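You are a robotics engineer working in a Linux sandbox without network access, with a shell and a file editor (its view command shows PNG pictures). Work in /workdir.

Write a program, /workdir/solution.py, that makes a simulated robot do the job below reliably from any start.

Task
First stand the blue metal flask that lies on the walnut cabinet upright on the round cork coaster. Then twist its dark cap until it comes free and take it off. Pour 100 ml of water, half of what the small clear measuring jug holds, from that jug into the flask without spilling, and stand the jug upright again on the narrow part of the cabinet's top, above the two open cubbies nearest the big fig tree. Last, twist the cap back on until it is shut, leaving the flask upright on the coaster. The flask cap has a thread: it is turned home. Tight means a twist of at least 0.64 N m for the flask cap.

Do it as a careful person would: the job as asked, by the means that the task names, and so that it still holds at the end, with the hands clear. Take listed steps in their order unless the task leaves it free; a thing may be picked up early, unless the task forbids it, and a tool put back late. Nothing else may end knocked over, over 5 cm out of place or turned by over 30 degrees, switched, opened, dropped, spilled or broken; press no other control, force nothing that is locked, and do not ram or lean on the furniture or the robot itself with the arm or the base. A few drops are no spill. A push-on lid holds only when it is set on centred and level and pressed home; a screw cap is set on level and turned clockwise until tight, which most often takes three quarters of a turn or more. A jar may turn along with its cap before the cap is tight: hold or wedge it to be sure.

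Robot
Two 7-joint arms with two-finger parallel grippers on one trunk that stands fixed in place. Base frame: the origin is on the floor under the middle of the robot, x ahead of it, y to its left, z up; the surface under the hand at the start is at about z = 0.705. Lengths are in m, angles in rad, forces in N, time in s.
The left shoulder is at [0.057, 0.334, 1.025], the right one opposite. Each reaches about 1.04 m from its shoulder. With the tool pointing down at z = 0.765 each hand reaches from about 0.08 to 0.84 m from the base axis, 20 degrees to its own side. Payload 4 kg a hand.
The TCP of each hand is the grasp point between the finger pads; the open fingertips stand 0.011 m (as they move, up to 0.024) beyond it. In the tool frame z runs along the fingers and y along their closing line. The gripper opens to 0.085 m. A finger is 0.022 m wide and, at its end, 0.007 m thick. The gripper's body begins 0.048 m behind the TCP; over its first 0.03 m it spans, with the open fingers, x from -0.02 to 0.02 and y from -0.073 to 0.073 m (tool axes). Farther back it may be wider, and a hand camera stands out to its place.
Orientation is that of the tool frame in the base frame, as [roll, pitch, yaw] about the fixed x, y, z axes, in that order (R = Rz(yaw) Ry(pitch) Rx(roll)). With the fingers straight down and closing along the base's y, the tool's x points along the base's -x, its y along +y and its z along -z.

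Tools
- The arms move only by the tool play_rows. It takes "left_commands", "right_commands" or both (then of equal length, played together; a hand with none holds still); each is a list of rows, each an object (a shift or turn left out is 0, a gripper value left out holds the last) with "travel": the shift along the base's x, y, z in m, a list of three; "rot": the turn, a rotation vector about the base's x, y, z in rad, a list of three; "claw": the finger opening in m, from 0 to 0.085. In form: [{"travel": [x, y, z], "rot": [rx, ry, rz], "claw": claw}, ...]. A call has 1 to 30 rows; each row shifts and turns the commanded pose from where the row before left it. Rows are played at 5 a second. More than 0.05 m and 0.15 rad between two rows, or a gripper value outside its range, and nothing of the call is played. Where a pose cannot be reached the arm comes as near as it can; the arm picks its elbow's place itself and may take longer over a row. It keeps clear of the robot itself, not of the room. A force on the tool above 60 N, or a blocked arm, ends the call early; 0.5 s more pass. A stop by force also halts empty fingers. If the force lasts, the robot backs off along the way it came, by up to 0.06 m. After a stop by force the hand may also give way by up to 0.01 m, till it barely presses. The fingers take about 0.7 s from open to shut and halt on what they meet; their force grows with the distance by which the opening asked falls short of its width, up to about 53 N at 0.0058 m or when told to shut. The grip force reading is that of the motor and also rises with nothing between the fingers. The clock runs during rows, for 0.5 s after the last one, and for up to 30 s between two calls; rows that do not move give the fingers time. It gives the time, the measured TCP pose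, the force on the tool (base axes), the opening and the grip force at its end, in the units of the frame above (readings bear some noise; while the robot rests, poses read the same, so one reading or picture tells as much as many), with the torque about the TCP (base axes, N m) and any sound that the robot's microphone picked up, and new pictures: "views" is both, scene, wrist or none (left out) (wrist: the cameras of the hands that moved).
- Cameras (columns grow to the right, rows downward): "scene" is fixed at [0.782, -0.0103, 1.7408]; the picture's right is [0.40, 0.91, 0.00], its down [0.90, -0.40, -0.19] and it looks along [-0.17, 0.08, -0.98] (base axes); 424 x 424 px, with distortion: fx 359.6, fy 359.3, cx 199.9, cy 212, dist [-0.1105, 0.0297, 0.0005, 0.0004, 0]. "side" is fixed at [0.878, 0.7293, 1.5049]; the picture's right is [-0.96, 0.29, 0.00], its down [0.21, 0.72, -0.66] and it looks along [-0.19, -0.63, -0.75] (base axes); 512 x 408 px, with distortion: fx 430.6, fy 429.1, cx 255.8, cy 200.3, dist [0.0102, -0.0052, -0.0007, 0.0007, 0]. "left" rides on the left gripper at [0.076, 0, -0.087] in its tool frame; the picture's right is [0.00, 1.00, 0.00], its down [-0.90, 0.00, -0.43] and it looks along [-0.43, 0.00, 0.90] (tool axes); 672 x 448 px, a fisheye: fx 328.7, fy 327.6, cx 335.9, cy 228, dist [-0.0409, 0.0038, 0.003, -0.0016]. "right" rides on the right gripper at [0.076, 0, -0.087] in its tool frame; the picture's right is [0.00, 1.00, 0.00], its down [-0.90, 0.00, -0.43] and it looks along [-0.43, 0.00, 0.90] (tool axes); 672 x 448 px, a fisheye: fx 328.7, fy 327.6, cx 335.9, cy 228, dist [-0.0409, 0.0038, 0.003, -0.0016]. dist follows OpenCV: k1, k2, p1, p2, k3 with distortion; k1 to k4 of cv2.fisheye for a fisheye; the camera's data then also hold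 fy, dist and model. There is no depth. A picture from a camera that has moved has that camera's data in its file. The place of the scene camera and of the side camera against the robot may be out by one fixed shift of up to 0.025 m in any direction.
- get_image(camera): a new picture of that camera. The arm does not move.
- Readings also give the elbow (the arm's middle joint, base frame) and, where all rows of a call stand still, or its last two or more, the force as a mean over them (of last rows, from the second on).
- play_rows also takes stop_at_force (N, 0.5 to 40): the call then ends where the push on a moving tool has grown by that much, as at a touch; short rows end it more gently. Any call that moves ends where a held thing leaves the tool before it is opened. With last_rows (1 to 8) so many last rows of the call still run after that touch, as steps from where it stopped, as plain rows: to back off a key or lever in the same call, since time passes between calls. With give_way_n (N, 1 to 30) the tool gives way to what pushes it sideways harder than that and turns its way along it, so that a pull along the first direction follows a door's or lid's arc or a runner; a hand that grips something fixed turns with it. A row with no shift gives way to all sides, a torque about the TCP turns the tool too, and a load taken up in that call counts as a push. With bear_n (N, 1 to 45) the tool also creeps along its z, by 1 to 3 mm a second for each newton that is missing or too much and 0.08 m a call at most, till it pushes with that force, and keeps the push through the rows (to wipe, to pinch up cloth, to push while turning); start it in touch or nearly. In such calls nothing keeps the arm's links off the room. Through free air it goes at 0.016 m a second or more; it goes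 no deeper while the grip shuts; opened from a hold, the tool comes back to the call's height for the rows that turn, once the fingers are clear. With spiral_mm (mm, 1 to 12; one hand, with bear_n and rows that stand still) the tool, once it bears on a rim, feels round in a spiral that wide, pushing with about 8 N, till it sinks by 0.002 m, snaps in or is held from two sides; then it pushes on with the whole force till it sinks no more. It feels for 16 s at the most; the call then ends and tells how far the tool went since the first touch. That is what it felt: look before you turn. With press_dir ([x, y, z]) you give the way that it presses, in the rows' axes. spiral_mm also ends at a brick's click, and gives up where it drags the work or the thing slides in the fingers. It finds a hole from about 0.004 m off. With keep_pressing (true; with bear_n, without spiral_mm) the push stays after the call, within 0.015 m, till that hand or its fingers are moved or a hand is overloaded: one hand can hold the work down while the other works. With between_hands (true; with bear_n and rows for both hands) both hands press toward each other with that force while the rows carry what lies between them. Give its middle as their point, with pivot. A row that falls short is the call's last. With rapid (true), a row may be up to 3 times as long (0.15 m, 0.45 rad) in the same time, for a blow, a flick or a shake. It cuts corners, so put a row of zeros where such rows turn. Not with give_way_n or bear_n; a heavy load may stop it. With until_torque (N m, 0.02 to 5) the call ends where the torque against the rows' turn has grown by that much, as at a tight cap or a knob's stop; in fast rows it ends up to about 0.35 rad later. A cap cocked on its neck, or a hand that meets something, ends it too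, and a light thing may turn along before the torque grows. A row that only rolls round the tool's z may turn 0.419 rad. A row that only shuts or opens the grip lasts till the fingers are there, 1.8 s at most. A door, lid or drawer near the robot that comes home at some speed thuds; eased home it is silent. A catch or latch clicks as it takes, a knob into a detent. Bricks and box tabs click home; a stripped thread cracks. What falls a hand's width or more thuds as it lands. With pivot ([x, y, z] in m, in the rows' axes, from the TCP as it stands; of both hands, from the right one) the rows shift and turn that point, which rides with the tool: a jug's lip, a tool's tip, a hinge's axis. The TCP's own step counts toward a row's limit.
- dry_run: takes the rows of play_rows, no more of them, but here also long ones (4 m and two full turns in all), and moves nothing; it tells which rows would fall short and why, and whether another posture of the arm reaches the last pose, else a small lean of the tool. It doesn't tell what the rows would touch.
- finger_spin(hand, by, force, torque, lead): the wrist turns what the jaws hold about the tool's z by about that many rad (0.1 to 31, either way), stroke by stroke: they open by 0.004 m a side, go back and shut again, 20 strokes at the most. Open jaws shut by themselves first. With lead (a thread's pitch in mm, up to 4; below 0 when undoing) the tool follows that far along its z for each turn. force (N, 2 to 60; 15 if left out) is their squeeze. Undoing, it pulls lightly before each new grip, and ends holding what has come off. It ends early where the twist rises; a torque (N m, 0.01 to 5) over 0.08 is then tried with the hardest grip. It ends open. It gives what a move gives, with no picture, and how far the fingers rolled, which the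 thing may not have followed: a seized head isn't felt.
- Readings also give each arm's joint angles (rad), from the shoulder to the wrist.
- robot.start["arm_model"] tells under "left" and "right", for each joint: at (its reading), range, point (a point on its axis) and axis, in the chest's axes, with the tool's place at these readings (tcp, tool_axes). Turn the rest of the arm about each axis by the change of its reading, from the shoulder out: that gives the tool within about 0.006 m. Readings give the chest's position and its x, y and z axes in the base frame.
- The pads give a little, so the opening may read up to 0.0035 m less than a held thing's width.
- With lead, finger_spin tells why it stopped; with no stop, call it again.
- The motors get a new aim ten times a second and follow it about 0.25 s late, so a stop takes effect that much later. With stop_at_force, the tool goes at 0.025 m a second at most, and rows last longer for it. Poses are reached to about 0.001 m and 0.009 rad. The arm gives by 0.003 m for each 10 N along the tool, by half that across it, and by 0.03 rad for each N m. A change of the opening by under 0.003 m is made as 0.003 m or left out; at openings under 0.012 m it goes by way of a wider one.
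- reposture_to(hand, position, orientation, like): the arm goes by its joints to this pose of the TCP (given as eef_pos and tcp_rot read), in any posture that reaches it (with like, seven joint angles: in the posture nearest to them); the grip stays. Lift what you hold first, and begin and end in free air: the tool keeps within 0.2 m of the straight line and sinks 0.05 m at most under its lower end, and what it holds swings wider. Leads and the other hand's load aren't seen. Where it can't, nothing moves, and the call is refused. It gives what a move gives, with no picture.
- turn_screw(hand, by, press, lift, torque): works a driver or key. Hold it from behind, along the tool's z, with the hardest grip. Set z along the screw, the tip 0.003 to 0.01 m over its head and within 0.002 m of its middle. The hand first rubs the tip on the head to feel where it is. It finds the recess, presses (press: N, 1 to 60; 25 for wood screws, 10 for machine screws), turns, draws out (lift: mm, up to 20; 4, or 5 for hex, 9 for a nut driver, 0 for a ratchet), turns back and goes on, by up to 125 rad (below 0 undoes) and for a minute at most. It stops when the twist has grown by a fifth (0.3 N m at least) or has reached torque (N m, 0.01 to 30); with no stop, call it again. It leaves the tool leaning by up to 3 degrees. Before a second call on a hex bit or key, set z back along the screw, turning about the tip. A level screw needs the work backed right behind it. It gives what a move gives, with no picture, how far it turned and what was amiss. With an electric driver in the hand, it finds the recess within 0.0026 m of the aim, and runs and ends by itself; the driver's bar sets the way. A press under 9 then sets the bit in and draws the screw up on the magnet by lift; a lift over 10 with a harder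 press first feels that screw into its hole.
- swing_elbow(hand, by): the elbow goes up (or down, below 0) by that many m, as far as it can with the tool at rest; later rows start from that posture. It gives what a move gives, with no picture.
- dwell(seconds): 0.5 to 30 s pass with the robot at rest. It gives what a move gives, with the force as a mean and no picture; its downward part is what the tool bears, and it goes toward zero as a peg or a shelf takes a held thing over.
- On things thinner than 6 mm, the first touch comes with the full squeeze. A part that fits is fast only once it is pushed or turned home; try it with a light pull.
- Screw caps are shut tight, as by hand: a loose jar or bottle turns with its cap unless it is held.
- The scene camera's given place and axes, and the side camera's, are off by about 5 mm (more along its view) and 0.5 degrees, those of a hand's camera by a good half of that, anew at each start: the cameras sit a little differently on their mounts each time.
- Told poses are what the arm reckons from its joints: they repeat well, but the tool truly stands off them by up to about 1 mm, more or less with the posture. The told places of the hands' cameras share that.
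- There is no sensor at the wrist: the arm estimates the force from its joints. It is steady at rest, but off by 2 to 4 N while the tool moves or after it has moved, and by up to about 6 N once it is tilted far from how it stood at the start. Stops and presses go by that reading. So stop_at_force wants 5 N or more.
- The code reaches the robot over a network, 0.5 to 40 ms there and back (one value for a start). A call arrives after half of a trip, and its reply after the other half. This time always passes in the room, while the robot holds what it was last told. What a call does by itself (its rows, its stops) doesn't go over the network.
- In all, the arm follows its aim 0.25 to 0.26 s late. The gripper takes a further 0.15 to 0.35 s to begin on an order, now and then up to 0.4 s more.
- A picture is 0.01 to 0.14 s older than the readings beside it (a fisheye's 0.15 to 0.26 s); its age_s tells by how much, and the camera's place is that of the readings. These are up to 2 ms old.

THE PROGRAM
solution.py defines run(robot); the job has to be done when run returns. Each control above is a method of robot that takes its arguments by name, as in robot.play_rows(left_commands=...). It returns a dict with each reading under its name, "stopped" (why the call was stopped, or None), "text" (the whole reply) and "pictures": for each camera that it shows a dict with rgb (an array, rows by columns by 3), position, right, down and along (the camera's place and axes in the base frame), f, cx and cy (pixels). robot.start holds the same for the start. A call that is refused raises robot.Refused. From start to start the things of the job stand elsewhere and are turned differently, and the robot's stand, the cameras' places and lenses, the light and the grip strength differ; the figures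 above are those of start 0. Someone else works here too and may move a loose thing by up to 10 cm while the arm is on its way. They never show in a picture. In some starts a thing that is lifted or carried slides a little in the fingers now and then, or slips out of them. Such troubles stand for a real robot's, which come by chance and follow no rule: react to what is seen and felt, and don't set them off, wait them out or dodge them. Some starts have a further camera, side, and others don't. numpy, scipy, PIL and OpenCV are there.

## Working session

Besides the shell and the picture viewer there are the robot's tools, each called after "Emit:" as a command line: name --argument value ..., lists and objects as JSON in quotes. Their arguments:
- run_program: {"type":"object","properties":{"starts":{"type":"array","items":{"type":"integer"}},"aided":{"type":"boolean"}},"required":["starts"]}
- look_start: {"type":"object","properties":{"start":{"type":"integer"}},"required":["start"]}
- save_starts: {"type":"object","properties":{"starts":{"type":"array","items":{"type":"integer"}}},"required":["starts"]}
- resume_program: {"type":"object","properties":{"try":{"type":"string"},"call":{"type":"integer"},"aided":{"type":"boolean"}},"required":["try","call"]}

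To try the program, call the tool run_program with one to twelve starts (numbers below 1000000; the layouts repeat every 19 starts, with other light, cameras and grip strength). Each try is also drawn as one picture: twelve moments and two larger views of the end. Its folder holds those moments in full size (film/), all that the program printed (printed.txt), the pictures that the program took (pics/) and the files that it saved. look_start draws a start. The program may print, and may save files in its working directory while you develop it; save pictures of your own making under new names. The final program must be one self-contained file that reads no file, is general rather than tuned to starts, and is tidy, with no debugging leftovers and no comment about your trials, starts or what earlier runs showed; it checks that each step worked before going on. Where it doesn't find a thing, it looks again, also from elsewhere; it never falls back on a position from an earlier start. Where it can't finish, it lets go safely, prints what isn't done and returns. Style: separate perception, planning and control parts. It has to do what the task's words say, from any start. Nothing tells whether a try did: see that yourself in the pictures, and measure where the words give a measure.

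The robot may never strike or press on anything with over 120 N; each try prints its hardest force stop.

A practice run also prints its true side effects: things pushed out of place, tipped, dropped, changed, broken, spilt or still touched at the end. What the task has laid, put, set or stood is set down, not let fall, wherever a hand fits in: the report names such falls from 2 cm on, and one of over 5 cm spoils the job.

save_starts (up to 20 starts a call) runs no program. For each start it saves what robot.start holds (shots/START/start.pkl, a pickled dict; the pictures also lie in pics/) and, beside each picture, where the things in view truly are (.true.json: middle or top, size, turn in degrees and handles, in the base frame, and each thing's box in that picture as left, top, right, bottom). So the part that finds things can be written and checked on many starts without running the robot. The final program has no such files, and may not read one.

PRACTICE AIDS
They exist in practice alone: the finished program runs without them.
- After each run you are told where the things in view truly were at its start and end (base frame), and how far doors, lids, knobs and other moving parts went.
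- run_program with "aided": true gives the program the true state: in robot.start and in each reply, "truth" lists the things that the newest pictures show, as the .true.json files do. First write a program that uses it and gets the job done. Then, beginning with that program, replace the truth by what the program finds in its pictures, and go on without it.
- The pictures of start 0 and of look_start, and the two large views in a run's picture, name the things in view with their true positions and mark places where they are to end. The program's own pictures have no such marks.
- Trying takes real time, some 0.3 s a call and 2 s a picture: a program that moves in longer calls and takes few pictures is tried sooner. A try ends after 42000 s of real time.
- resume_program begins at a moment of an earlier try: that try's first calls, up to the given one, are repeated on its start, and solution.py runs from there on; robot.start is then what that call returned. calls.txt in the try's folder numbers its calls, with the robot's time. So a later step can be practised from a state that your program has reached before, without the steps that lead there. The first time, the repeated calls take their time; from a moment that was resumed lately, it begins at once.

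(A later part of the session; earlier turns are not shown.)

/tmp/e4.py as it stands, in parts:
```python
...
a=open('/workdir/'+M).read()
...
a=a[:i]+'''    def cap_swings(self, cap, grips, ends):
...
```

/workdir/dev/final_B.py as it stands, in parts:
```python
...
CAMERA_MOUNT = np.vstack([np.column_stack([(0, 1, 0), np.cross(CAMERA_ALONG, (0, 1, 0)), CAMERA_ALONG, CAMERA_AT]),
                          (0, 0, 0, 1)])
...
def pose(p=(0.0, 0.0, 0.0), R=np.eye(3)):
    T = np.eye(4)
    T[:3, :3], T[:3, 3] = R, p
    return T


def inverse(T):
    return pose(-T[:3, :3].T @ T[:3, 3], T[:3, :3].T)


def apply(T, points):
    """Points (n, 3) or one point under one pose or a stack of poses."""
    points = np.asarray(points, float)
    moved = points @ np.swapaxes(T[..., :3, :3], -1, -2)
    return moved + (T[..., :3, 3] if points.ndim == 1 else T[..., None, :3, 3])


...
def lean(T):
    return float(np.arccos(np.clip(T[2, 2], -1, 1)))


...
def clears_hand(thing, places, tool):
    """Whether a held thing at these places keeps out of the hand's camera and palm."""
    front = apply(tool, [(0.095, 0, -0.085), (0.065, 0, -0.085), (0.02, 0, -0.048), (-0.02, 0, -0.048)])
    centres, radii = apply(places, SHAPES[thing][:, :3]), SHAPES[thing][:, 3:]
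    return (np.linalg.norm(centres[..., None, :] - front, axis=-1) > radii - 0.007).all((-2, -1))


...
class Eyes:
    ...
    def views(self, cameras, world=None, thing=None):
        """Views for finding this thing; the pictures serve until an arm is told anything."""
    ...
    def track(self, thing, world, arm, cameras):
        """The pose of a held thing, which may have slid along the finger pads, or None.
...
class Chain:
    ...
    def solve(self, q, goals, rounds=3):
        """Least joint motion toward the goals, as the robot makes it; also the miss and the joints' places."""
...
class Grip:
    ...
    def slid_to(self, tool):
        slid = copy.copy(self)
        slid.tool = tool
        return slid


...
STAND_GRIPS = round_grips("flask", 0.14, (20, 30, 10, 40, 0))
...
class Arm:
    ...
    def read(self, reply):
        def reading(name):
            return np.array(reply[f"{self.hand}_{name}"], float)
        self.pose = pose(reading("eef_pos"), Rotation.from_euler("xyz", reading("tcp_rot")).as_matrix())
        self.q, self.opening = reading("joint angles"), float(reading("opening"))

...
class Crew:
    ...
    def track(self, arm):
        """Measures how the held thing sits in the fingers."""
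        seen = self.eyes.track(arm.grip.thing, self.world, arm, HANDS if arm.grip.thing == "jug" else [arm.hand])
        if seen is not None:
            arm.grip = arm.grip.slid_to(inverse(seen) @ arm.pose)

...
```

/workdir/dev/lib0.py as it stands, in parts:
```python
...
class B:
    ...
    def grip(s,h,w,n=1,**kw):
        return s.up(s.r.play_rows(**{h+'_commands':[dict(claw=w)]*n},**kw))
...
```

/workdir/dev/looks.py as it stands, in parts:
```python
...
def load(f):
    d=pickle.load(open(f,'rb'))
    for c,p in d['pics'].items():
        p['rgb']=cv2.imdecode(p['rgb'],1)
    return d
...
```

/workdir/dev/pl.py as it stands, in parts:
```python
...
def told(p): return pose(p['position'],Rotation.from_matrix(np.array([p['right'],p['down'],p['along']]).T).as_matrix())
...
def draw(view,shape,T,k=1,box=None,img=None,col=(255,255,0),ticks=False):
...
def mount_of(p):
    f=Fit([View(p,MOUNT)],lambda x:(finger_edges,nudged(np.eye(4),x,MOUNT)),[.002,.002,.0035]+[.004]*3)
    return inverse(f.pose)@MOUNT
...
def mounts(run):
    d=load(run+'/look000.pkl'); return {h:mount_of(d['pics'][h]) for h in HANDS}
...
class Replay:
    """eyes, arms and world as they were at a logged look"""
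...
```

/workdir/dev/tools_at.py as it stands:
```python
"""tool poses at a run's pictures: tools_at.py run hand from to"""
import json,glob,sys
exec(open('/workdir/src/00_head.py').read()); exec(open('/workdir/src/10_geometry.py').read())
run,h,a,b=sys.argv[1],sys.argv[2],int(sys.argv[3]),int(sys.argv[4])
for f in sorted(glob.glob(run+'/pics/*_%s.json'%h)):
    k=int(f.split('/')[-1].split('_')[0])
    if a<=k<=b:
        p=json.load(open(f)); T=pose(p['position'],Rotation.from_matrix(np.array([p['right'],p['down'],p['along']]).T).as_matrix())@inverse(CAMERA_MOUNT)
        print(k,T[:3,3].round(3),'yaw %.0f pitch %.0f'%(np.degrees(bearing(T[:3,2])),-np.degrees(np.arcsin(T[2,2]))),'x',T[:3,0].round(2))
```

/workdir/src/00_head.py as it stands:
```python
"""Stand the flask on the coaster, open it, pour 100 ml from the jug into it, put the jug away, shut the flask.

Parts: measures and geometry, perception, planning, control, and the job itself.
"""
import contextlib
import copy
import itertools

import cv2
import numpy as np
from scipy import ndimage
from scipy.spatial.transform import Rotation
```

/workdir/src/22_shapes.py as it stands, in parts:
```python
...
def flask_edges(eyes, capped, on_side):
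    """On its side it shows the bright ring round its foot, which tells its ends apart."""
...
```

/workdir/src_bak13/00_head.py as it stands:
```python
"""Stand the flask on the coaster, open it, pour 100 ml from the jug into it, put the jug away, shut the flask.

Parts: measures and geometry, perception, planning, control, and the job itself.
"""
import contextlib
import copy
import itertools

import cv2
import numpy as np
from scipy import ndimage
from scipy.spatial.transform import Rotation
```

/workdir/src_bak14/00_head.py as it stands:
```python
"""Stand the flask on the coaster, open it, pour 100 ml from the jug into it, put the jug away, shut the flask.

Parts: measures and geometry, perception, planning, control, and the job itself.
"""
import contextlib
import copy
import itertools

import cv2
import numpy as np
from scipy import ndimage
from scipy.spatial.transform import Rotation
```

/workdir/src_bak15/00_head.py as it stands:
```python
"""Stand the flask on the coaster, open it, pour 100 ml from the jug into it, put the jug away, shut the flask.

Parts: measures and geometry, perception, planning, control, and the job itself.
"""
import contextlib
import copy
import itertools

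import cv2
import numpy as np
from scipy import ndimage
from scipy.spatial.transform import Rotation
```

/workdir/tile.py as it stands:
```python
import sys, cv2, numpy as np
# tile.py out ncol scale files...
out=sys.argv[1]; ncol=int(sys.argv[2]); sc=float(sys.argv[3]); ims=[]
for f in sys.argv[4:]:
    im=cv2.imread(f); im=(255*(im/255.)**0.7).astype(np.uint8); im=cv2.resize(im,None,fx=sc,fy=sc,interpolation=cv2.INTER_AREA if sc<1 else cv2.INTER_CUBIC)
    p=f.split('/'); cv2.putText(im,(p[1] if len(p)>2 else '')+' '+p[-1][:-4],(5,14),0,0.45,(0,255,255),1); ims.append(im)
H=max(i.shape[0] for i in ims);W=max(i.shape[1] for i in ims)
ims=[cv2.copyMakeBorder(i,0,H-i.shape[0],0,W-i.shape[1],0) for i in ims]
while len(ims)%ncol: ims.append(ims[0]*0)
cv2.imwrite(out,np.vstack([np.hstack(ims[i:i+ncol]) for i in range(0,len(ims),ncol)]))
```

View /workdir/runs/029_start1029/film.png

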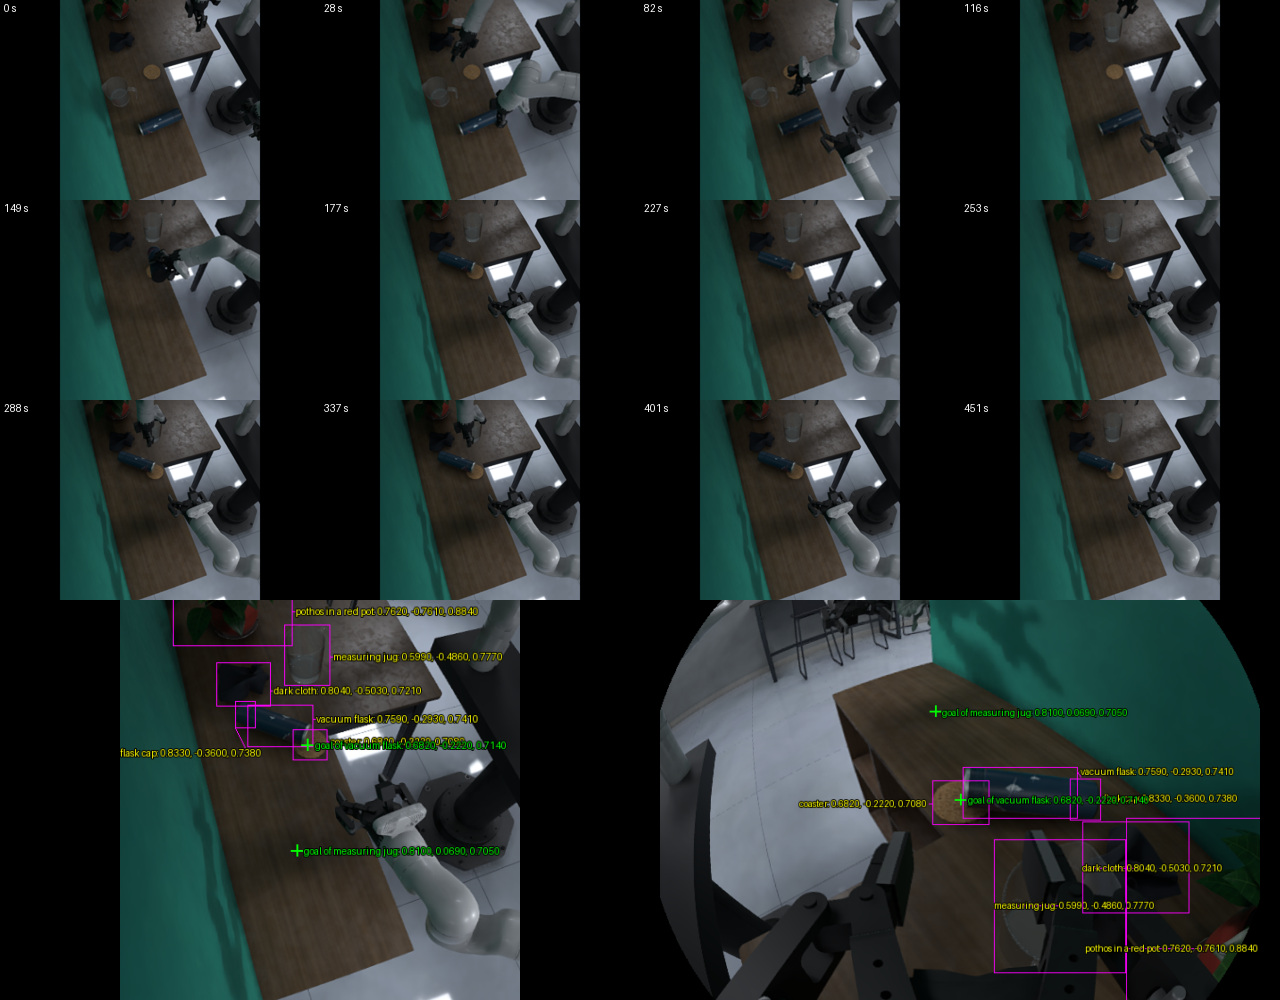

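```bash
cd /workdir; d=runs/029_start1029; sed -n 45,80p $d/calls.txt | tr '\n' ';'; echo; python3 dev/tools_at.py $d left 0 90; python3 dev/tools_at.py $d right 0 90; python3 tile.py v/a.png 3 0.75 $d/pics/063_left.png $d/pics/071_scene.png $d/pics/072_right.png $d/pics/073_left.png $d/pics/076_left.png $d/pics/081_left.png $d/pics/085_left.png $d/pics/086_scene.png $d/film/04_149s.png
```

```text
45 119.7 s get_image;46 119.9 s get_image;47 123.8 s play_rows;48 130.6 s reposture_to;49 135.8 s reposture_to;50 136.8 s dwell;51 136.8 s get_image;52 139.9 s play_rows;53 141.8 s play_rows;54 148.7 s play_rows;55 152.2 s play_rows;56 153.2 s dwell;57 153.3 s get_image;58 154.3 s get_image;59 154.4 s get_image;60 157.2 s play_rows;61 158.2 s dwell;62 158.2 s get_image;63 160.2 s play_rows;64 163.5 s play_rows;65 164.5 s dwell;66 164.6 s get_image;67 166.7 s play_rows;68 169.2 s play_rows;69 170.3 s dwell;70 170.3 s get_image;71 171.1 s get_image;72 174.8 s play_rows;73 175.8 s play_rows;74 176.8 s dwell;75 176.9 s get_image;76 177.2 s get_image;77 181.5 s play_rows;78 182.5 s dwell;79 182.6 s get_image;80 185.0 s play_rows;
0 [0.477 0.257 1.   ] yaw 13 pitch 90 x [-1.  0. -0.]
7 [0.693 0.112 0.911] yaw -20 pitch 80 x [-0.93  0.32 -0.17]
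38 [0.667 0.193 0.998] yaw -86 pitch 12 x [ 0.02 -0.22  0.98]
44 [0.667 0.193 0.998] yaw -86 pitch 12 x [ 0.02 -0.22  0.98]
50 [0.667 0.193 0.998] yaw -86 pitch 12 x [ 0.02 -0.22  0.98]
63 [0.689 0.075 0.831] yaw 5 pitch 70 x [-0.93 -0.09 -0.35]
73 [ 0.697 -0.226  0.954] yaw -41 pitch 20 x [ 0.26 -0.22  0.94]
76 [ 0.68  -0.221  0.958] yaw -42 pitch 31 x [ 0.39 -0.34  0.86]
81 [ 0.68  -0.221  0.928] yaw -42 pitch 31 x [ 0.39 -0.34  0.86]
85 [ 0.617 -0.164  0.979] yaw -42 pitch 31 x [ 0.39 -0.34  0.86]
90 [0.665 0.062 0.978] yaw -86 pitch 23 x [ 0.02 -0.38  0.92]
0 [ 0.489 -0.238  1.024] yaw -48 pitch 90 x [-1. -0. -0.]
4 [ 0.809 -0.141  0.952] yaw 14 pitch 39 x [0.61 0.16 0.77]
9 [ 0.809 -0.141  0.952] yaw 14 pitch 39 x [0.61 0.16 0.77]
13 [ 0.765 -0.103  0.846] yaw -6 pitch 49 x [-0.75  0.08 -0.65]
20 [ 0.805 -0.224  0.847] yaw 44 pitch 49 x [-0.55 -0.53 -0.65]
32 [ 0.756 -0.068  0.884] yaw -18 pitch 48 x [ 0.71 -0.23  0.67]
39 [ 0.819 -0.08   0.84 ] yaw -22 pitch 48 x [ 0.69 -0.27  0.67]
45 [ 0.523 -0.522  0.849] yaw 23 pitch 48 x [0.68 0.3  0.67]
51 [ 0.538 -0.515  0.849] yaw 23 pitch 48 x [0.68 0.29 0.68]
56 [ 0.476 -0.542  0.923] yaw 23 pitch 48 x [0.68 0.29 0.67]
72 [ 0.531 -0.456  0.978] yaw 54 pitch 23 x [0.23 0.31 0.92]
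```

View /workdir/v/a.png

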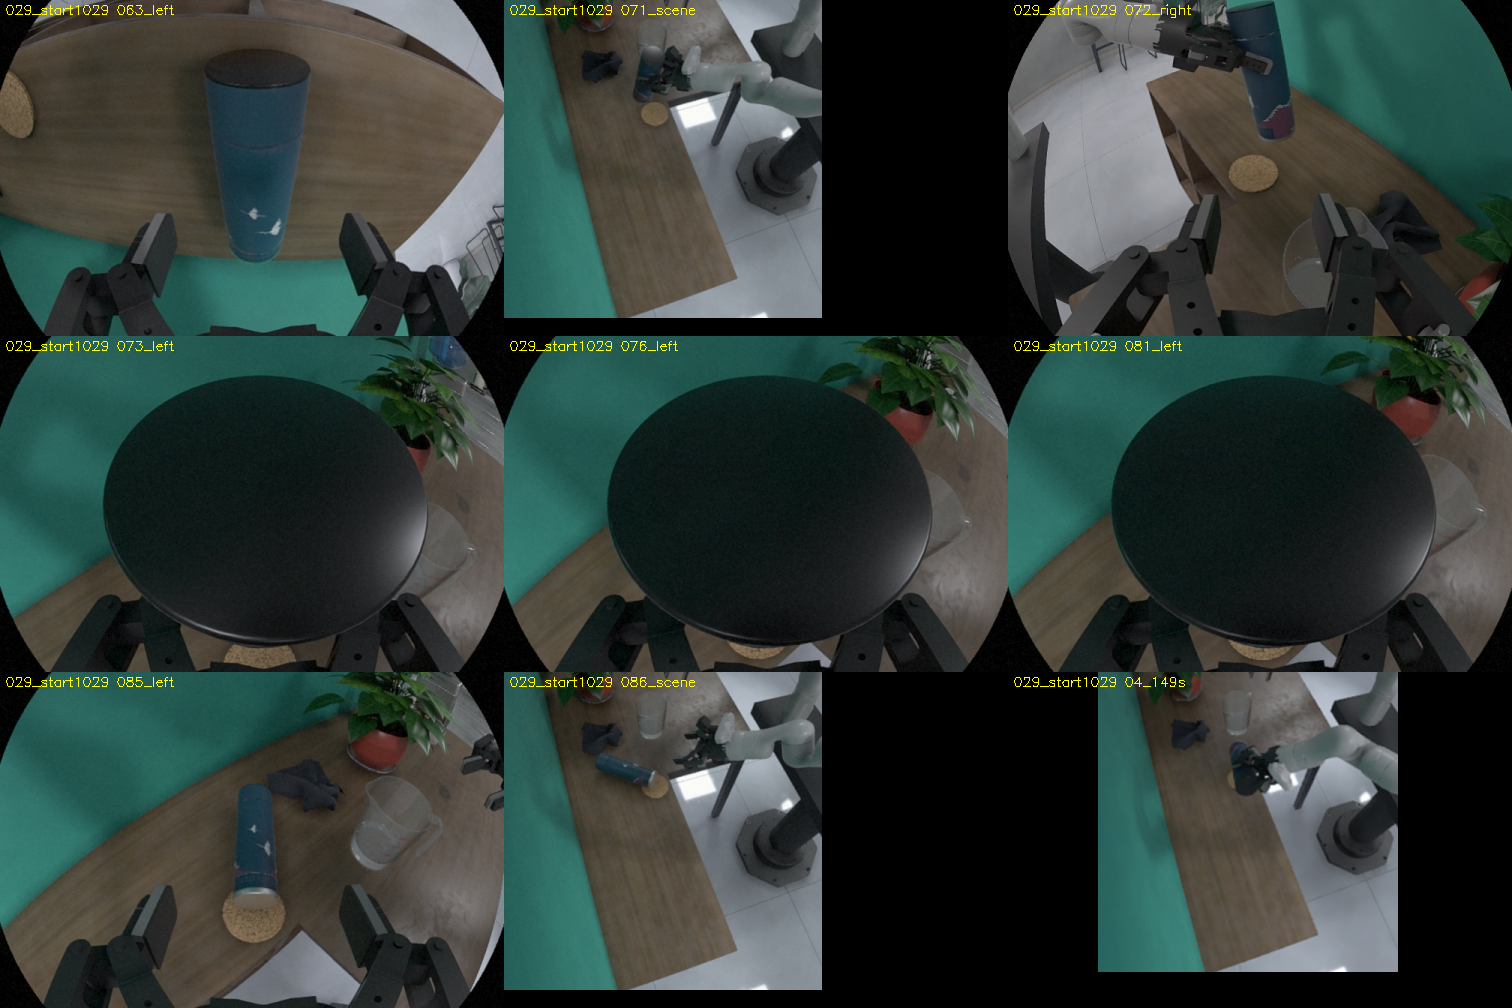

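```bash
cd /workdir; for s in 1010 22; do awk '/STEP stand_flask/{f=1} /STEP open/{f=0} f' runs/028_start$s/log.txt | grep "track\|HELD" | sed 's/q\[[^]]*\]//; s/F\[[^]]*\] M\[[^]]*\]//' | cut -c1-200; done; cat src/20_views.py; sed -n 1,120p src/22_shapes.py
```

```text
  #53 t148.0 play l n30 [0.7082, -0.1055, 0.9549] o0.0633   | lag[0, 0, 0] HELD flask d[0, -1, 1] dt0 | flask[0.695, -0.139, 0.941] y-39 t70 cap[0.73, -0.052, 0.975] y-39 t70
  #54 t151.3 play l n14 [0.6977, -0.2252, 0.9545] o0.0633   | lag[0, 1, 0] HELD flask d[-1, 0, 0] dt0 | flask[0.698, -0.225, 0.915] y-122 t0 cap[0.698, -0.226, 1.015] y-122 t0
  look31 track flask left ok 0.68 n107 lean 0.0 slide [0, 0, 0] a0.2 ERR [0, 1, 0] dt0.0 (2.2s)
  #59 t155.6 play l n2 [0.6976, -0.2253, 0.9548] o0.0633   | lag[0, 0, 0] HELD flask d[0, -1, 0] dt0 | flask[0.698, -0.225, 0.916] y-122 t0
  look32 track flask left ok 0.68 n107 lean 0.0 slide [0, 0, 0] a0.0 ERR [0, 1, 0] dt0.0 (4.7s)
  #62 t159.6 play l n8 [0.6982, -0.2255, 0.8861] o0.0633   | lag[0, 0, 0] HELD flask d[0, -1, 1] dt0 | flask[0.699, -0.226, 0.847] y-122 t0 cap[0.699, -0.226, 0.946] y-122 t0
  #63 t162.9 play l n14 [0.6983, -0.2253, 0.8516] o0.0633   | lag[0, 0, 2] HELD flask d[0, -1, 0] dt0 | flask[0.699, -0.225, 0.813] y-122 t0 cap[0.699, -0.225, 0.912] y-122 t0
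  look33 track flask left ok 0.68 n108 lean 0.2 slide [0, 0, 0] a0.1 ERR [0, 1, 0] dt0.2 (3.8s)
  #54 t145.9 play l n30 [0.709, -0.105, 0.9543] o0.0633   | lag[1, 0, -1] HELD flask d[1, 0, 1] dt0 | flask[0.697, -0.138, 0.941] y-40 t70 cap[0.731, -0.052, 0.975] y-40 t70
  #55 t149.4 play l n14 [0.6982, -0.2252, 0.9547] o0.0633   | lag[2, -1, 0] HELD flask d[-3, 1, 1] dt0 | flask[0.698, -0.226, 0.913] y-122 t0 cap[0.698, -0.225, 1.013] y-122 t0
  #56 t150.3 play l n2 [0.6968, -0.2244, 0.9557] o0.0633   | lag[0, 0, 1] HELD flask d[-3, 0, 1] dt0 | flask[0.697, -0.224, 0.914] y-122 t0 cap[0.697, -0.225, 1.014] y-122 t0
  look31 track flask left ok 0.70 n107 lean 0.2 slide [-3, 0, 1] a0.2 ERR [-1, 0, 0] dt0.2 (1.8s)
  #61 t154.2 play l n2 [0.697, -0.2242, 0.9554] o0.0633   | lag[0, 0, 0] HELD flask d[1, 0, 0] dt0 | cap[0.697, -0.225, 1.013] y-122 t0
  look32 track flask left ok 0.69 n107 lean 0.2 slide [0, 0, 0] a0.0 ERR [-1, 0, 0] dt0.2 (3.8s)
  #64 t158.2 play l n8 [0.697, -0.224, 0.8885] o0.0633   | lag[0, 0, -1] HELD flask d[0, 0, 0] dt0 | flask[0.697, -0.224, 0.847] y-122 t0 cap[0.697, -0.224, 0.947] y-122 t0
  #65 t161.5 play l n14 [0.697, -0.2244, 0.8542] o0.0633   | lag[0, 0, 2] HELD flask d[1, -1, 0] dt0 | flask[0.698, -0.224, 0.813] y-122 t0 cap[0.697, -0.225, 0.912] y-122 t0
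  look33 track flask left ok 0.68 n109 lean 0.1 slide [0, 0, 0] a0.0 ERR [-1, 0, 1] dt0.1 (4.1s)
# ----------------------------------------------------------------------------------------------
# Perception: pictures, and fitting the outline of a known shape to them
# ----------------------------------------------------------------------------------------------

class View:
    """A picture, the pose of its camera, and balls that may hide things from it."""

    def __init__(self, picture, place, blocks=np.zeros((0, 4)), shrink=1):
        self.place = place
        self.blocks = blocks[np.linalg.norm(blocks[:, :3] - place[:3, 3], axis=1) > blocks[:, 3] + 0.01]
        self.focal, self.centre = np.array([[picture["f"], picture["fy"]], [picture["cx"], picture["cy"]]]) / shrink
        self.dist, self.fisheye = picture["dist"], picture["model"] == "fisheye"
        smooth = cv2.GaussianBlur(np.asarray(picture["rgb"], np.float32), (0, 0), 0.8 * shrink)
        self.rgb = smooth[::shrink, ::shrink].copy()

    def project(self, points):
        x, y, z = np.moveaxis((points - self.place[:3, 3]) @ self.place[:3, :3], -1, 0)
        k = self.dist
        if self.fisheye:
            r = np.hypot(x, y) + 1e-12
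            angle = np.minimum(np.arctan2(r, z), 1.5)
            scale = angle * np.polyval([*k[::-1], 1], angle ** 2) / r
            u, v = x * scale, y * scale
        else:
            a, b = np.clip([x, y] / np.maximum(z, 1e-6), -1.2, 1.2)
            r2 = a * a + b * b
            scale = np.polyval([k[4], k[1], k[0], 1], r2) + 2 * (k[2] * b + k[3] * a)
            u, v = a * scale + k[3] * r2, b * scale + k[2] * r2
        return np.stack([u, v], -1) * self.focal + self.centre

    def colours(self, pixels):
        flat = np.asarray(pixels, np.float32).reshape(-1, 2)
        rows = np.resize(flat, (len(flat) // 512 + 1, 512, 2))
        found = cv2.remap(self.rgb, rows, None, cv2.INTER_LINEAR, borderMode=cv2.BORDER_REPLICATE)
        return found.reshape(-1, 3)[:len(flat)].reshape(*pixels.shape[:-1], 3)

    def shows(self, points):
        """Whether points lie within the picture with nothing before them."""
        pixels = self.project(points)
        shown = ((pixels > 3) & (pixels < np.array(self.rgb.shape[1::-1]) - 4)).all(-1)
        if self.fisheye:
            shown &= np.linalg.norm(pixels - self.centre, axis=-1) < 1.02 * self.focal[0]
        rays, centres = points - self.place[:3, 3], self.blocks[:, :3] - self.place[:3, 3]
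        along = unit(rays) @ centres.T
        before = (along > 0) & (along < np.linalg.norm(rays, axis=-1)[..., None])
        return shown & ~(before & ((centres ** 2).sum(1) - along ** 2 < self.blocks[:, 3] ** 2)).any(-1)


class Edge:
    """Points of an edge with its direction and its outer side there, and the change of colour that marks it."""

    def __init__(self, cue, points, along, out, visible=True):
        self.cue, self.visible = cue, visible
        self.points, self.along, self.out = np.broadcast_arrays(points, along, out)

    def moved(self, T):
        turned = T[:3, :3].T
        return Edge(self.cue, apply(T, self.points), self.along @ turned, self.out @ turned, self.visible)


class Outline:
    """The edges of a shape as one view shows them, for a stack of poses."""

    def __init__(self, view, shape, poses):
        self.view, turned = view, np.swapaxes(poses[:, :3, :3], 1, 2)
        edges = list(shape((turned @ (view.place[:3, 3] - poses[:, :3, 3])[..., None])[..., 0]))
        counts = [edge.points.shape[-2] for edge in edges]
        self.cues = [(edge.cue, slice(end - n, end)) for edge, n, end in zip(edges, counts, np.cumsum(counts))]
        points, along, out = (np.concatenate([getattr(edge, name) @ turned for edge in edges], 1)
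                              for name in ("points", "along", "out"))
        points += poses[:, None, :3, 3]
        self.pixels = view.project(points)
        along, out = (view.project(points + 1e-3 * unit(d)) - self.pixels for d in (along, out))
        normals = unit(along[..., ::-1] * [1, -1] + 1e-9)
        self.normals = np.where((normals * out).sum(-1, keepdims=True) < 0, -normals, normals)
        visible = [np.broadcast_to(edge.visible, (len(poses), n)) for edge, n in zip(edges, counts)]
        self.shown = view.shows(points) & np.concatenate(visible, 1)

    def responses(self, offsets, width, poses=slice(None)):
        """How much the picture looks like each point's edge, at these offsets (px) across it."""
        pixels, normals = self.pixels[poses, :, None], self.normals[poses, :, None]
        inside, outside = (self.view.colours(pixels + normals * (offsets + d)[:, None]) for d in (-width, width))
        return np.concatenate([cue(inside[:, part], outside[:, part]) for cue, part in self.cues], 1)


class Fit:
    """Seeks the parameters under which a shape's edges lie on those of the pictures.

    model maps a stack of parameters to the shape and its poses; spreads tell how far each may be off.
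    """

    WIDTH, STEP = 1.5, 0.5

    def __init__(self, views, model, spreads, searches=(1.0, 0.3)):
        self.views, self.model, self.spreads = views, model, np.array(spreads, float)
        self.x, self.random = np.zeros(len(spreads)), np.random.default_rng(0)
        for scale in searches:
            self.search(scale)
        for _ in range(3):
            self.polish()
        self.values = self.x * self.spreads
        self.pose = model(self.values[None])[1][0]

    def measure(self, scale):
        """Offsets across the edges, the responses there, and how the parameters move each point across its edge."""
        shape, poses = self.model((self.x + np.vstack([0 * self.x, 0.02 * np.eye(len(self.x))])) * self.spreads)
        outlines = [Outline(view, shape, poses) for view in self.views]
        moves = [((o.pixels[1:] - o.pixels[0]) * o.normals[0]).sum(-1).T[o.shown[0]] for o in outlines]
        slopes = np.concatenate(moves) / 0.02
        reach = int(np.clip(2.5 * scale * np.linalg.norm(slopes, axis=1).max(initial=0), 3, 90))
        offsets = np.arange(-reach, reach + self.STEP, self.STEP)
        responses = [o.responses(offsets, self.WIDTH, slice(1))[0, o.shown[0]] for o in outlines]
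        return offsets, np.concatenate(responses), slopes

    def search(self, scale):
        """Tries many changes of the parameters on ever sharper responses, and keeps the best."""
        offsets, responses, slopes = self.measure(scale)
        seeds, rows = np.zeros((1, len(self.x))), np.arange(len(slopes))
        if not len(rows):
            return
        for spread in scale * np.array([1, 0.4, 0.16, 0.06]):
            blur = 0.25 * spread * np.median(np.linalg.norm(slopes, axis=1)) / self.STEP
            wide = ndimage.maximum_filter1d(np.tanh(responses), int(2 * blur) | 1, axis=1)
            wide = ndimage.gaussian_filter1d(wide, max(blur, 1.0), axis=1, mode="constant")
            changes = spread * self.random.normal(size=(1500, len(self.x)))
            tries = np.vstack([seeds, np.resize(seeds, changes.shape) + changes])
            columns = np.clip(np.rint((tries @ slopes.T - offsets[0]) / self.STEP).astype(int), 0, len(offsets) - 1)
            scores = wide[rows, columns].mean(1) - 0.004 * ((self.x + tries) ** 2).sum(1)
            seeds = tries[np.argsort(-scores)[:25]]
        self.x = self.x + seeds[0]

    def polish(self):
        """Least squares on the edges found close by; also rates the fit."""
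        offsets, responses, slopes = self.measure(0.0)
        step = np.zeros(len(self.x))
        for _ in range(4):
            near = responses * np.exp(-0.5 * ((offsets - (slopes @ step)[:, None]) / 2.0) ** 2)
            strength = near.max(1, initial=0)
            at_peak = np.abs(offsets - offsets[near.argmax(1), None]) < 1.6
            peak = np.maximum(responses - 0.6 * strength[:, None], 0) * at_peak
            found = peak @ offsets / (peak.sum(1) + 1e-9)
            support = np.tanh(strength) / (1 + ((found - slopes @ step) / 1.2) ** 4)
            weights = support ** 2 / 1.5 ** 2
            normal = slopes.T @ (weights[:, None] * slopes) + np.eye(len(step))
            step = np.linalg.solve(normal, slopes.T @ (weights * found) - self.x)
        self.x = self.x + step
        self.count, self.score, self.evidence = len(support), support.sum() / (len(support) + 10), (support - 0.3).sum()
        self.errors = np.sqrt(np.diag(np.linalg.inv(normal))) * self.spreads


def nudged(T, values, centre=None):
    """A stack of poses: T shifted and turned by each row of six values, along and about the axes of centre."""
    centre = T if centre is None else centre
    moves = np.tile(np.eye(4), (len(values), 1, 1))
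    moves[:, :3, 3], moves[:, :3, :3] = values[:, :3], Rotation.from_rotvec(values[:, 3:6]).as_matrix()
    return centre @ moves @ inverse(centre) @ T


def rise(inside, outside):
    """Step of each colour across an edge, against the brightness about it."""
    brightness = ndimage.uniform_filter1d((inside + outside).mean(-1, keepdims=True), 25, axis=-2) / 2
    return (inside - outside) / (brightness + 10)


def contrast(inside, outside):
    return np.linalg.norm(rise(inside, outside), axis=-1) / 0.4
# ----------------------------------------------------------------------------------------------
# Perception: colours, and the edges that each thing shows to eyes (n, 3) in its own frame
# ----------------------------------------------------------------------------------------------

def shares(rgb):
    """Each colour's share of the brightness: red, green, blue."""
    return np.moveaxis((rgb + 3) / (rgb.sum(-1, keepdims=True) + 9), -1, 0)


def is_blue(rgb):
    red, green, blue = shares(rgb)
    return (blue - red > 0.10) & (blue > green)


def is_warm(rgb):
    red, green, blue = shares(rgb)
    return (red - blue > 0.025) & (red > green - 0.01)


def is_cork(rgb):
    red, _, blue = shares(rgb)
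    return is_warm(rgb) & (red - blue > 0.08)


def is_blue_or_black(rgb):
    return is_blue(rgb) | ~is_cork(rgb) & (rgb.max(-1) < 80)


def is_pale(rgb):
    return np.ptp(shares(rgb), axis=0) < 0.10


def bluer(inside, outside):
    return contrast(inside, outside) * np.clip(0.2 + (shares(inside)[2] - shares(outside)[2]) / 0.05, 0, 1)


def blue_inside(inside, outside):
    return bluer(inside, outside) * is_blue(inside)


def blue_outside(inside, outside):
    return darker(inside, outside) * is_blue(outside)


def warmer(inside, outside):
    (r0, _, b0), (r1, _, b1) = shares(inside), shares(outside)
    return contrast(inside, outside) * np.clip((r0 - b0 - r1 + b1) / 0.05, 0, 1)


def brighter(inside, outside):
    return np.maximum(rise(inside, outside).mean(-1), 0) / 0.3


def darker(inside, outside):
    return np.maximum(-rise(inside, outside).min(-1), 0) / 0.3


def cork(inside, outside):
    return np.maximum(rise(inside, outside)[..., 0], 0) / 0.4 * is_warm(inside)


def hazier(inside, outside):
    """Clear plastic and water lift the weakest colour of what lies behind them."""
    weakest = (rgb.min(-1, keepdims=True) for rgb in (inside, outside))
    return np.maximum(rise(*weakest)[..., 0], 0) / 0.12


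def clearer(inside, outside):
    return hazier(outside, inside)


def straight(cue, corners, spacing, across):
    """Edges from corner to corner; their outer side lies to the right when seen against across."""
    corners = np.array(corners, float)
    for a, b in zip(corners, corners[1:]):
        n = max(3, int(np.linalg.norm(b - a) / spacing))
        yield Edge(cue, a + np.outer(fractions(n), b - a), b - a, np.cross(b - a, across))


class Cone:
    """An upright round body as seen from eyes: its two flanks, and the near and far arcs of its cross sections."""

    def __init__(self, eyes, foot_radius, flare=0.0):
        self.radius, self.flare = foot_radius, flare
        x, y, self.height = eyes.T[..., None]
        self.toward, self.away = np.arctan2(y, x), np.hypot(x, y)
        self.grazing = (foot_radius + flare * self.height) / self.away

    def flanks(self, cue, low, high, n):
        z = low + (high - low) * fractions(n)
        for side in (1, -1):
            out = ring(1, 0, self.toward + side * np.arccos(np.clip(self.grazing, -1, 1)) + 0 * z)
            yield Edge(cue, (self.radius + self.flare * z)[:, None] * out + z[:, None] * UP, UP + self.flare * out, out,
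                       np.abs(self.grazing) < 0.95)

    def arc(self, cue, z, n, far=False, end=0, radius=None, visible=True):
        """With end = 1 or -1 the arc bounds the body above or below; else its outer side is away from the axis."""
        angles = self.toward + around(n)
        out = ring(1, 0, angles)
        return Edge(cue, ring(radius or self.radius + self.flare * z, z, angles), np.cross(UP, out),
                    end * UP + 0.05 * out if end else out, visible & ((np.cos(around(n)) < self.grazing) == far))


# One half of the open gripper as its camera sees it, in mm in the tool frame.
FINGER_LINES = [[(10.9, 0.6, -50.2), (11.2, 7.8, -48.5), (11.2, 14.9, -48.5)],
                [(17.0, 21.1, -58.3), (16.4, 30.1, -47.7)], [(-10.8, 42.6, -23.4), (-10.4, 42.6, 10.9)],
                [(-11.2, 42.7, 10.9), (6.0, 42.1, 10.8)], [(10.1, 42.6, 9.5), (10.1, 49.7, 10.2)],
                [(7.2, 56.0, 0.3), (7.2, 56.1, -21.7)], [(7.0, 62.9, -31.2), (7.4, 68.6, -32.9)],
                [(11.9, 74.2, -40.5), (11.8, 71.6, -61.3)], [(11.5, 43.8, 7.6), (11.6, 43.8, -24.4)]]


def finger_edges(eyes):
    for line, side in itertools.product(FINGER_LINES, (1, -1)):
        yield from straight(contrast, np.array(line) * [1e-3, side * 1e-3, 1e-3], 0.002, (side, 0, 0))


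def cabinet_edges(eyes):
    """In the frame whose x points to the wall and whose y runs left along it."""
    d, l = Cabinet.HALF_DEPTH, Cabinet.HALF_LENGTH
    for edge in straight(warmer, [(d, -l - 0.2, 0), (d, l, 0), (-d, l, 0), (-d, -l, 0), (-d - 0.3, -l, 0)], 0.012, UP):
```

```bash
cd /workdir; sed -n 120,201p src/22_shapes.py; cat > dev/t_1029.py <<'P'
exec(open('/workdir/dev/pl.py').read())
import json
from PIL import Image
run='runs/029_start1029/pics/'
def pic(n):
    p=json.load(open(run+n+'.json')); p['rgb']=np.array(Image.open(run+n+'.png').convert('RGB')); p.setdefault('f',p.get('fx')); return p
mount=mount_of(pic('000_left')); ims=[]
r=Replay('runs/028_start1010',31); ims.append(draw(r.eyes.views(['left'],r.world,'flask')[0],lambda e:flask_edges(e,True,False),r.arms['left'].held,3))
arm=r.arms['left']; g=STAND_GRIPS[0]; arm.grip=g; r.eyes.mounts['left']=mount
for n in ('073_left','076_left','081_left'):
    p=pic(n); arm.pose=told(p)@inverse(CAMERA_MOUNT); arm.q=arm.chain.solve(arm.q[None],arm.pose,10)[0][0]; r.eyes.pictures={'left':p}
    fits=[]; F=r.eyes.fit
    r.eyes.fit=lambda *a,**k:(fits.append(F(*a,**k)),fits[-1])[1]
    seen=r.eyes.track('flask',r.world,arm,['left']); r.eyes.fit=F
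    for f in fits: print(n,'score %.2f n%d ev %.1f'%(f.score,f.count,f.evidence),'clears',clears_hand('flask',f.pose,arm.pose),'tcp in flask',apply(inverse(f.pose),arm.pose[:3,3]).round(3),'lean %.1f'%np.degrees(lean(f.pose)),'*'*(f.pose is seen))
    v=r.eyes.views(['left'],r.world,'flask')[0]; ims.append(draw(v,lambda e:flask_edges(e,True,False),seen,3))
    if n=='073_left': ims.append(draw(v,lambda e:flask_edges(e,True,False),fits[0].pose,3))
    arm.grip=arm.grip.slid_to(inverse(seen)@arm.pose)
Image.fromarray(np.vstack([np.hstack(ims[:2]),np.hstack(ims[2:4])])).save('v/a.png')
P
OMP_NUM_THREADS=1 python3 dev/t_1029.py
```

```text
    for edge in straight(warmer, [(d, -l - 0.2, 0), (d, l, 0), (-d, l, 0), (-d, -l, 0), (-d - 0.3, -l, 0)], 0.012, UP):
        edge.visible = (eyes - edge.points[0]) @ unit(edge.out[0])[:, None] < 0.01
        yield edge


def coaster_edges(eyes):
    """The origin is the middle of its upper face."""
    cone = Cone(eyes, COASTER_R - 0.0003)
    yield cone.arc(cork, 0.0, 72, far=True)
    yield cone.arc(cork, -0.0014, 72)


def cap_edges(eyes, base=0.0):
    """Its top is black; its open end is a blue ring."""
    cone, top = Cone(eyes, FLASK_R - 0.0006), base + CAP_H - 0.0003
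    above, below = cone.height > top + 0.08 * cone.away, cone.height < -0.3 * cone.away
    yield from cone.flanks(bluer, base + 0.003, top - 0.003, 6)
    yield cone.arc(darker, top, 48, far=True, end=1, visible=above)
    yield cone.arc(darker, top - 0.0023, 48, visible=above)
    yield cone.arc(contrast, top, 24, end=1, visible=~above)
    if not base:
        yield cone.arc(bluer, 0.0, 32, end=-1, visible=~below)
        yield cone.arc(blue_outside, top - 0.0023, 24, end=-1, visible=~above & ~below)
        yield cone.arc(blue_inside, 0.0, 48, far=True, end=-1, visible=below)
        yield cone.arc(blue_outside, 0.0, 48, radius=CAP_BORE_R, visible=below)


def flask_edges(eyes, capped, on_side):
    """On its side it shows the bright ring round its foot, which tells its ends apart."""
    cone = Cone(eyes, FLASK_R - 0.0003)
    if on_side:
        yield cone.arc(brighter, 0.0, 48, end=-1, radius=FLASK_R - 0.002)
    yield from cone.flanks(bluer, 0.012, SHOULDER_H - 0.003, 24)
    yield cone.arc(bluer, 0.0093, 32, end=-1, visible=cone.height > 0)
    yield cone.arc(darker, 0.0093, 32, end=-1, visible=cone.height <= 0)
    if capped:
        yield from cap_edges(eyes, FLASK_H - CAP_H)
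    else:
        above = cone.height > MOUTH_H + 0.03
        yield cone.arc(bluer, SHOULDER_H, 36, end=1)
        yield cone.arc(brighter, MOUTH_H, 28, far=True, end=1, radius=NECK_R, visible=above)
        for far in (False, True):
            yield cone.arc(darker, MOUTH_H, 28, far, radius=BORE_R, visible=above)


def rim_edge():
    """The jug's rim: a circle drawn out to a rounded spout."""
    radius, spout, angles = JUG_RIM_R + 0.002, 0.012, np.linspace(0, 2 * np.pi, 721)
    middle = JUG_LIP[0] + 0.001 - spout
    hull = np.where(middle * np.cos(angles)[:, None] + spout > radius,
                    ring(spout, JUG_H, angles) + [middle, 0, 0], ring(radius, JUG_H, angles))
    lengths = np.cumsum([0, *np.linalg.norm(np.diff(hull, axis=0), axis=1)])
    *points, outward = (np.interp(fractions(64) * lengths[-1], lengths, column) for column in (*hull.T, angles))
    return Edge(hazier, np.stack(points, -1), ring(1, 0, outward + np.pi / 2), ring(1, 0, outward))


def handle_edges(eyes):
    """The two sides of the jug's handle, a bent bar of oval section."""
    bend = np.linspace(0.2, np.pi / 2, 5)
    path = np.concatenate([np.linspace((-0.064, 0, 0.134), (-0.076, 0, 0.134), 3),
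                           np.stack([-0.0785 - 0.0175 * np.sin(bend), 0 * bend, 0.1165 + 0.0175 * np.cos(bend)], 1),
                           np.linspace((-0.096, 0, 0.108), (-0.0934, 0, 0.036), 12)])
    along = unit(np.gradient(path, axis=0))
    half_axes = np.stack([0.004 * np.cross(along, [0, 1, 0]), 0 * along + [0, 0.0112, 0]])
    out = unit(np.cross(along, eyes[:, None] - path))
    offset = np.einsum("enk,knj->enj", unit(np.einsum("enj,knj->enk", out, half_axes)), half_axes)
    return [Edge(hazier, path + side * offset, along, side * out) for side in (1, -1)]


def jug_edges(eyes, water, up):
    """water: the height of its surface on the jug's axis; up: the vertical in the jug's frame."""
    wall = Cone(eyes, JUG_FOOT_R, JUG_FLARE)
    yield rim_edge()
    yield from handle_edges(eyes)
    yield from wall.flanks(hazier, 0.01, JUG_H - 0.025, 14)
    yield wall.arc(hazier, JUG_FLOOR, 40, end=-1, radius=inner_radius(JUG_FLOOR), visible=wall.height > 0)
    in_sight = (up[:, 2:] > 0.95) & (wall.height > 0.06)
    through_wall = in_sight & (wall.height < 0.03 + 1.2 * wall.away)
    for far, cue, visible in ((True, hazier, in_sight), (False, clearer, through_wall)):
        edge = wall.arc(cue, water[:, None], 44, far, radius=inner_radius(water.mean()), visible=visible)
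        edge.points = edge.points - (edge.points[..., :2] @ (up[:, :2] / np.maximum(up[:, 2:], 0.9))[..., None]) * UP
        yield edge
073_left score 0.62 n49 ev 21.8 clears True tcp in flask [-0.001  0.     0.144] lean 10.5 
073_left score 0.62 n49 ev 21.8 clears True tcp in flask [-0.001  0.     0.144] lean 10.5 
073_left score 0.64 n48 ev 22.5 clears True tcp in flask [-0.003  0.     0.145] lean 12.3 
073_left score 0.20 n48 ev -2.8 clears True tcp in flask [-0.002  0.     0.169] lean 12.3 
073_left score 0.57 n111 ev 35.6 clears True tcp in flask [-0.001  0.     0.185] lean 11.3 *
073_left score 0.56 n48 ev 17.9 clears True tcp in flask [-0.009 -0.001  0.147] lean 16.7 
073_left score 0.64 n48 ev 22.9 clears True tcp in flask [-0.002  0.     0.144] lean 11.7 
073_left score 0.20 n51 ev -3.3 clears True tcp in flask [-0.     0.     0.155] lean 10.1 
076_left score 0.16 n48 ev -4.8 clears True tcp in flask [-0.001  0.     0.185] lean 0.2 
076_left score 0.70 n49 ev 26.8 clears True tcp in flask [-0.001  0.     0.144] lean 0.1 
076_left score 0.60 n103 ev 37.0 clears True tcp in flask [-0.001  0.001  0.234] lean 0.2 
076_left score 0.60 n108 ev 38.4 clears True tcp in flask [-0.001  0.001  0.219] lean 0.1 *
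076_left score 0.19 n39 ev -2.5 clears True tcp in flask [-0.002  0.     0.235] lean 0.3 
076_left score 0.57 n113 ev 36.7 clears True tcp in flask [-0.001  0.     0.204] lean 0.2 
076_left score 0.19 n42 ev -2.9 clears True tcp in flask [-0.001  0.     0.22 ] lean 0.4 
076_left score 0.57 n113 ev 36.8 clears True tcp in flask [-0.001  0.     0.19 ] lean 0.2 
081_left score 0.21 n43 ev -1.7 clears True tcp in flask [-0.001  0.001  0.22 ] lean 0.5 
081_left score 0.70 n49 ev 26.8 clears True tcp in flask [-0.001  0.     0.144] lean 0.2 
081_left score 0.62 n113 ev 42.2 clears True tcp in flask [-0.     0.     0.269] lean 0.4 
081_left score 0.65 n107 ev 44.0 clears True tcp in flask [-0.001  0.     0.249] lean 0.5 *
081_left score 0.21 n38 ev -1.1 clears True tcp in flask [-0.002  0.001  0.234] lean 0.5 
081_left score 0.58 n115 ev 38.5 clears True tcp in flask [-0.     0.001  0.269] lean 0.2 
081_left score 0.61 n105 ev 39.0 clears True tcp in flask [-0.001  0.001  0.223] lean 0.2 
081_left score 0.60 n112 ev 40.1 clears True tcp in flask [-0.     0.001  0.253] lean 0.2 
```

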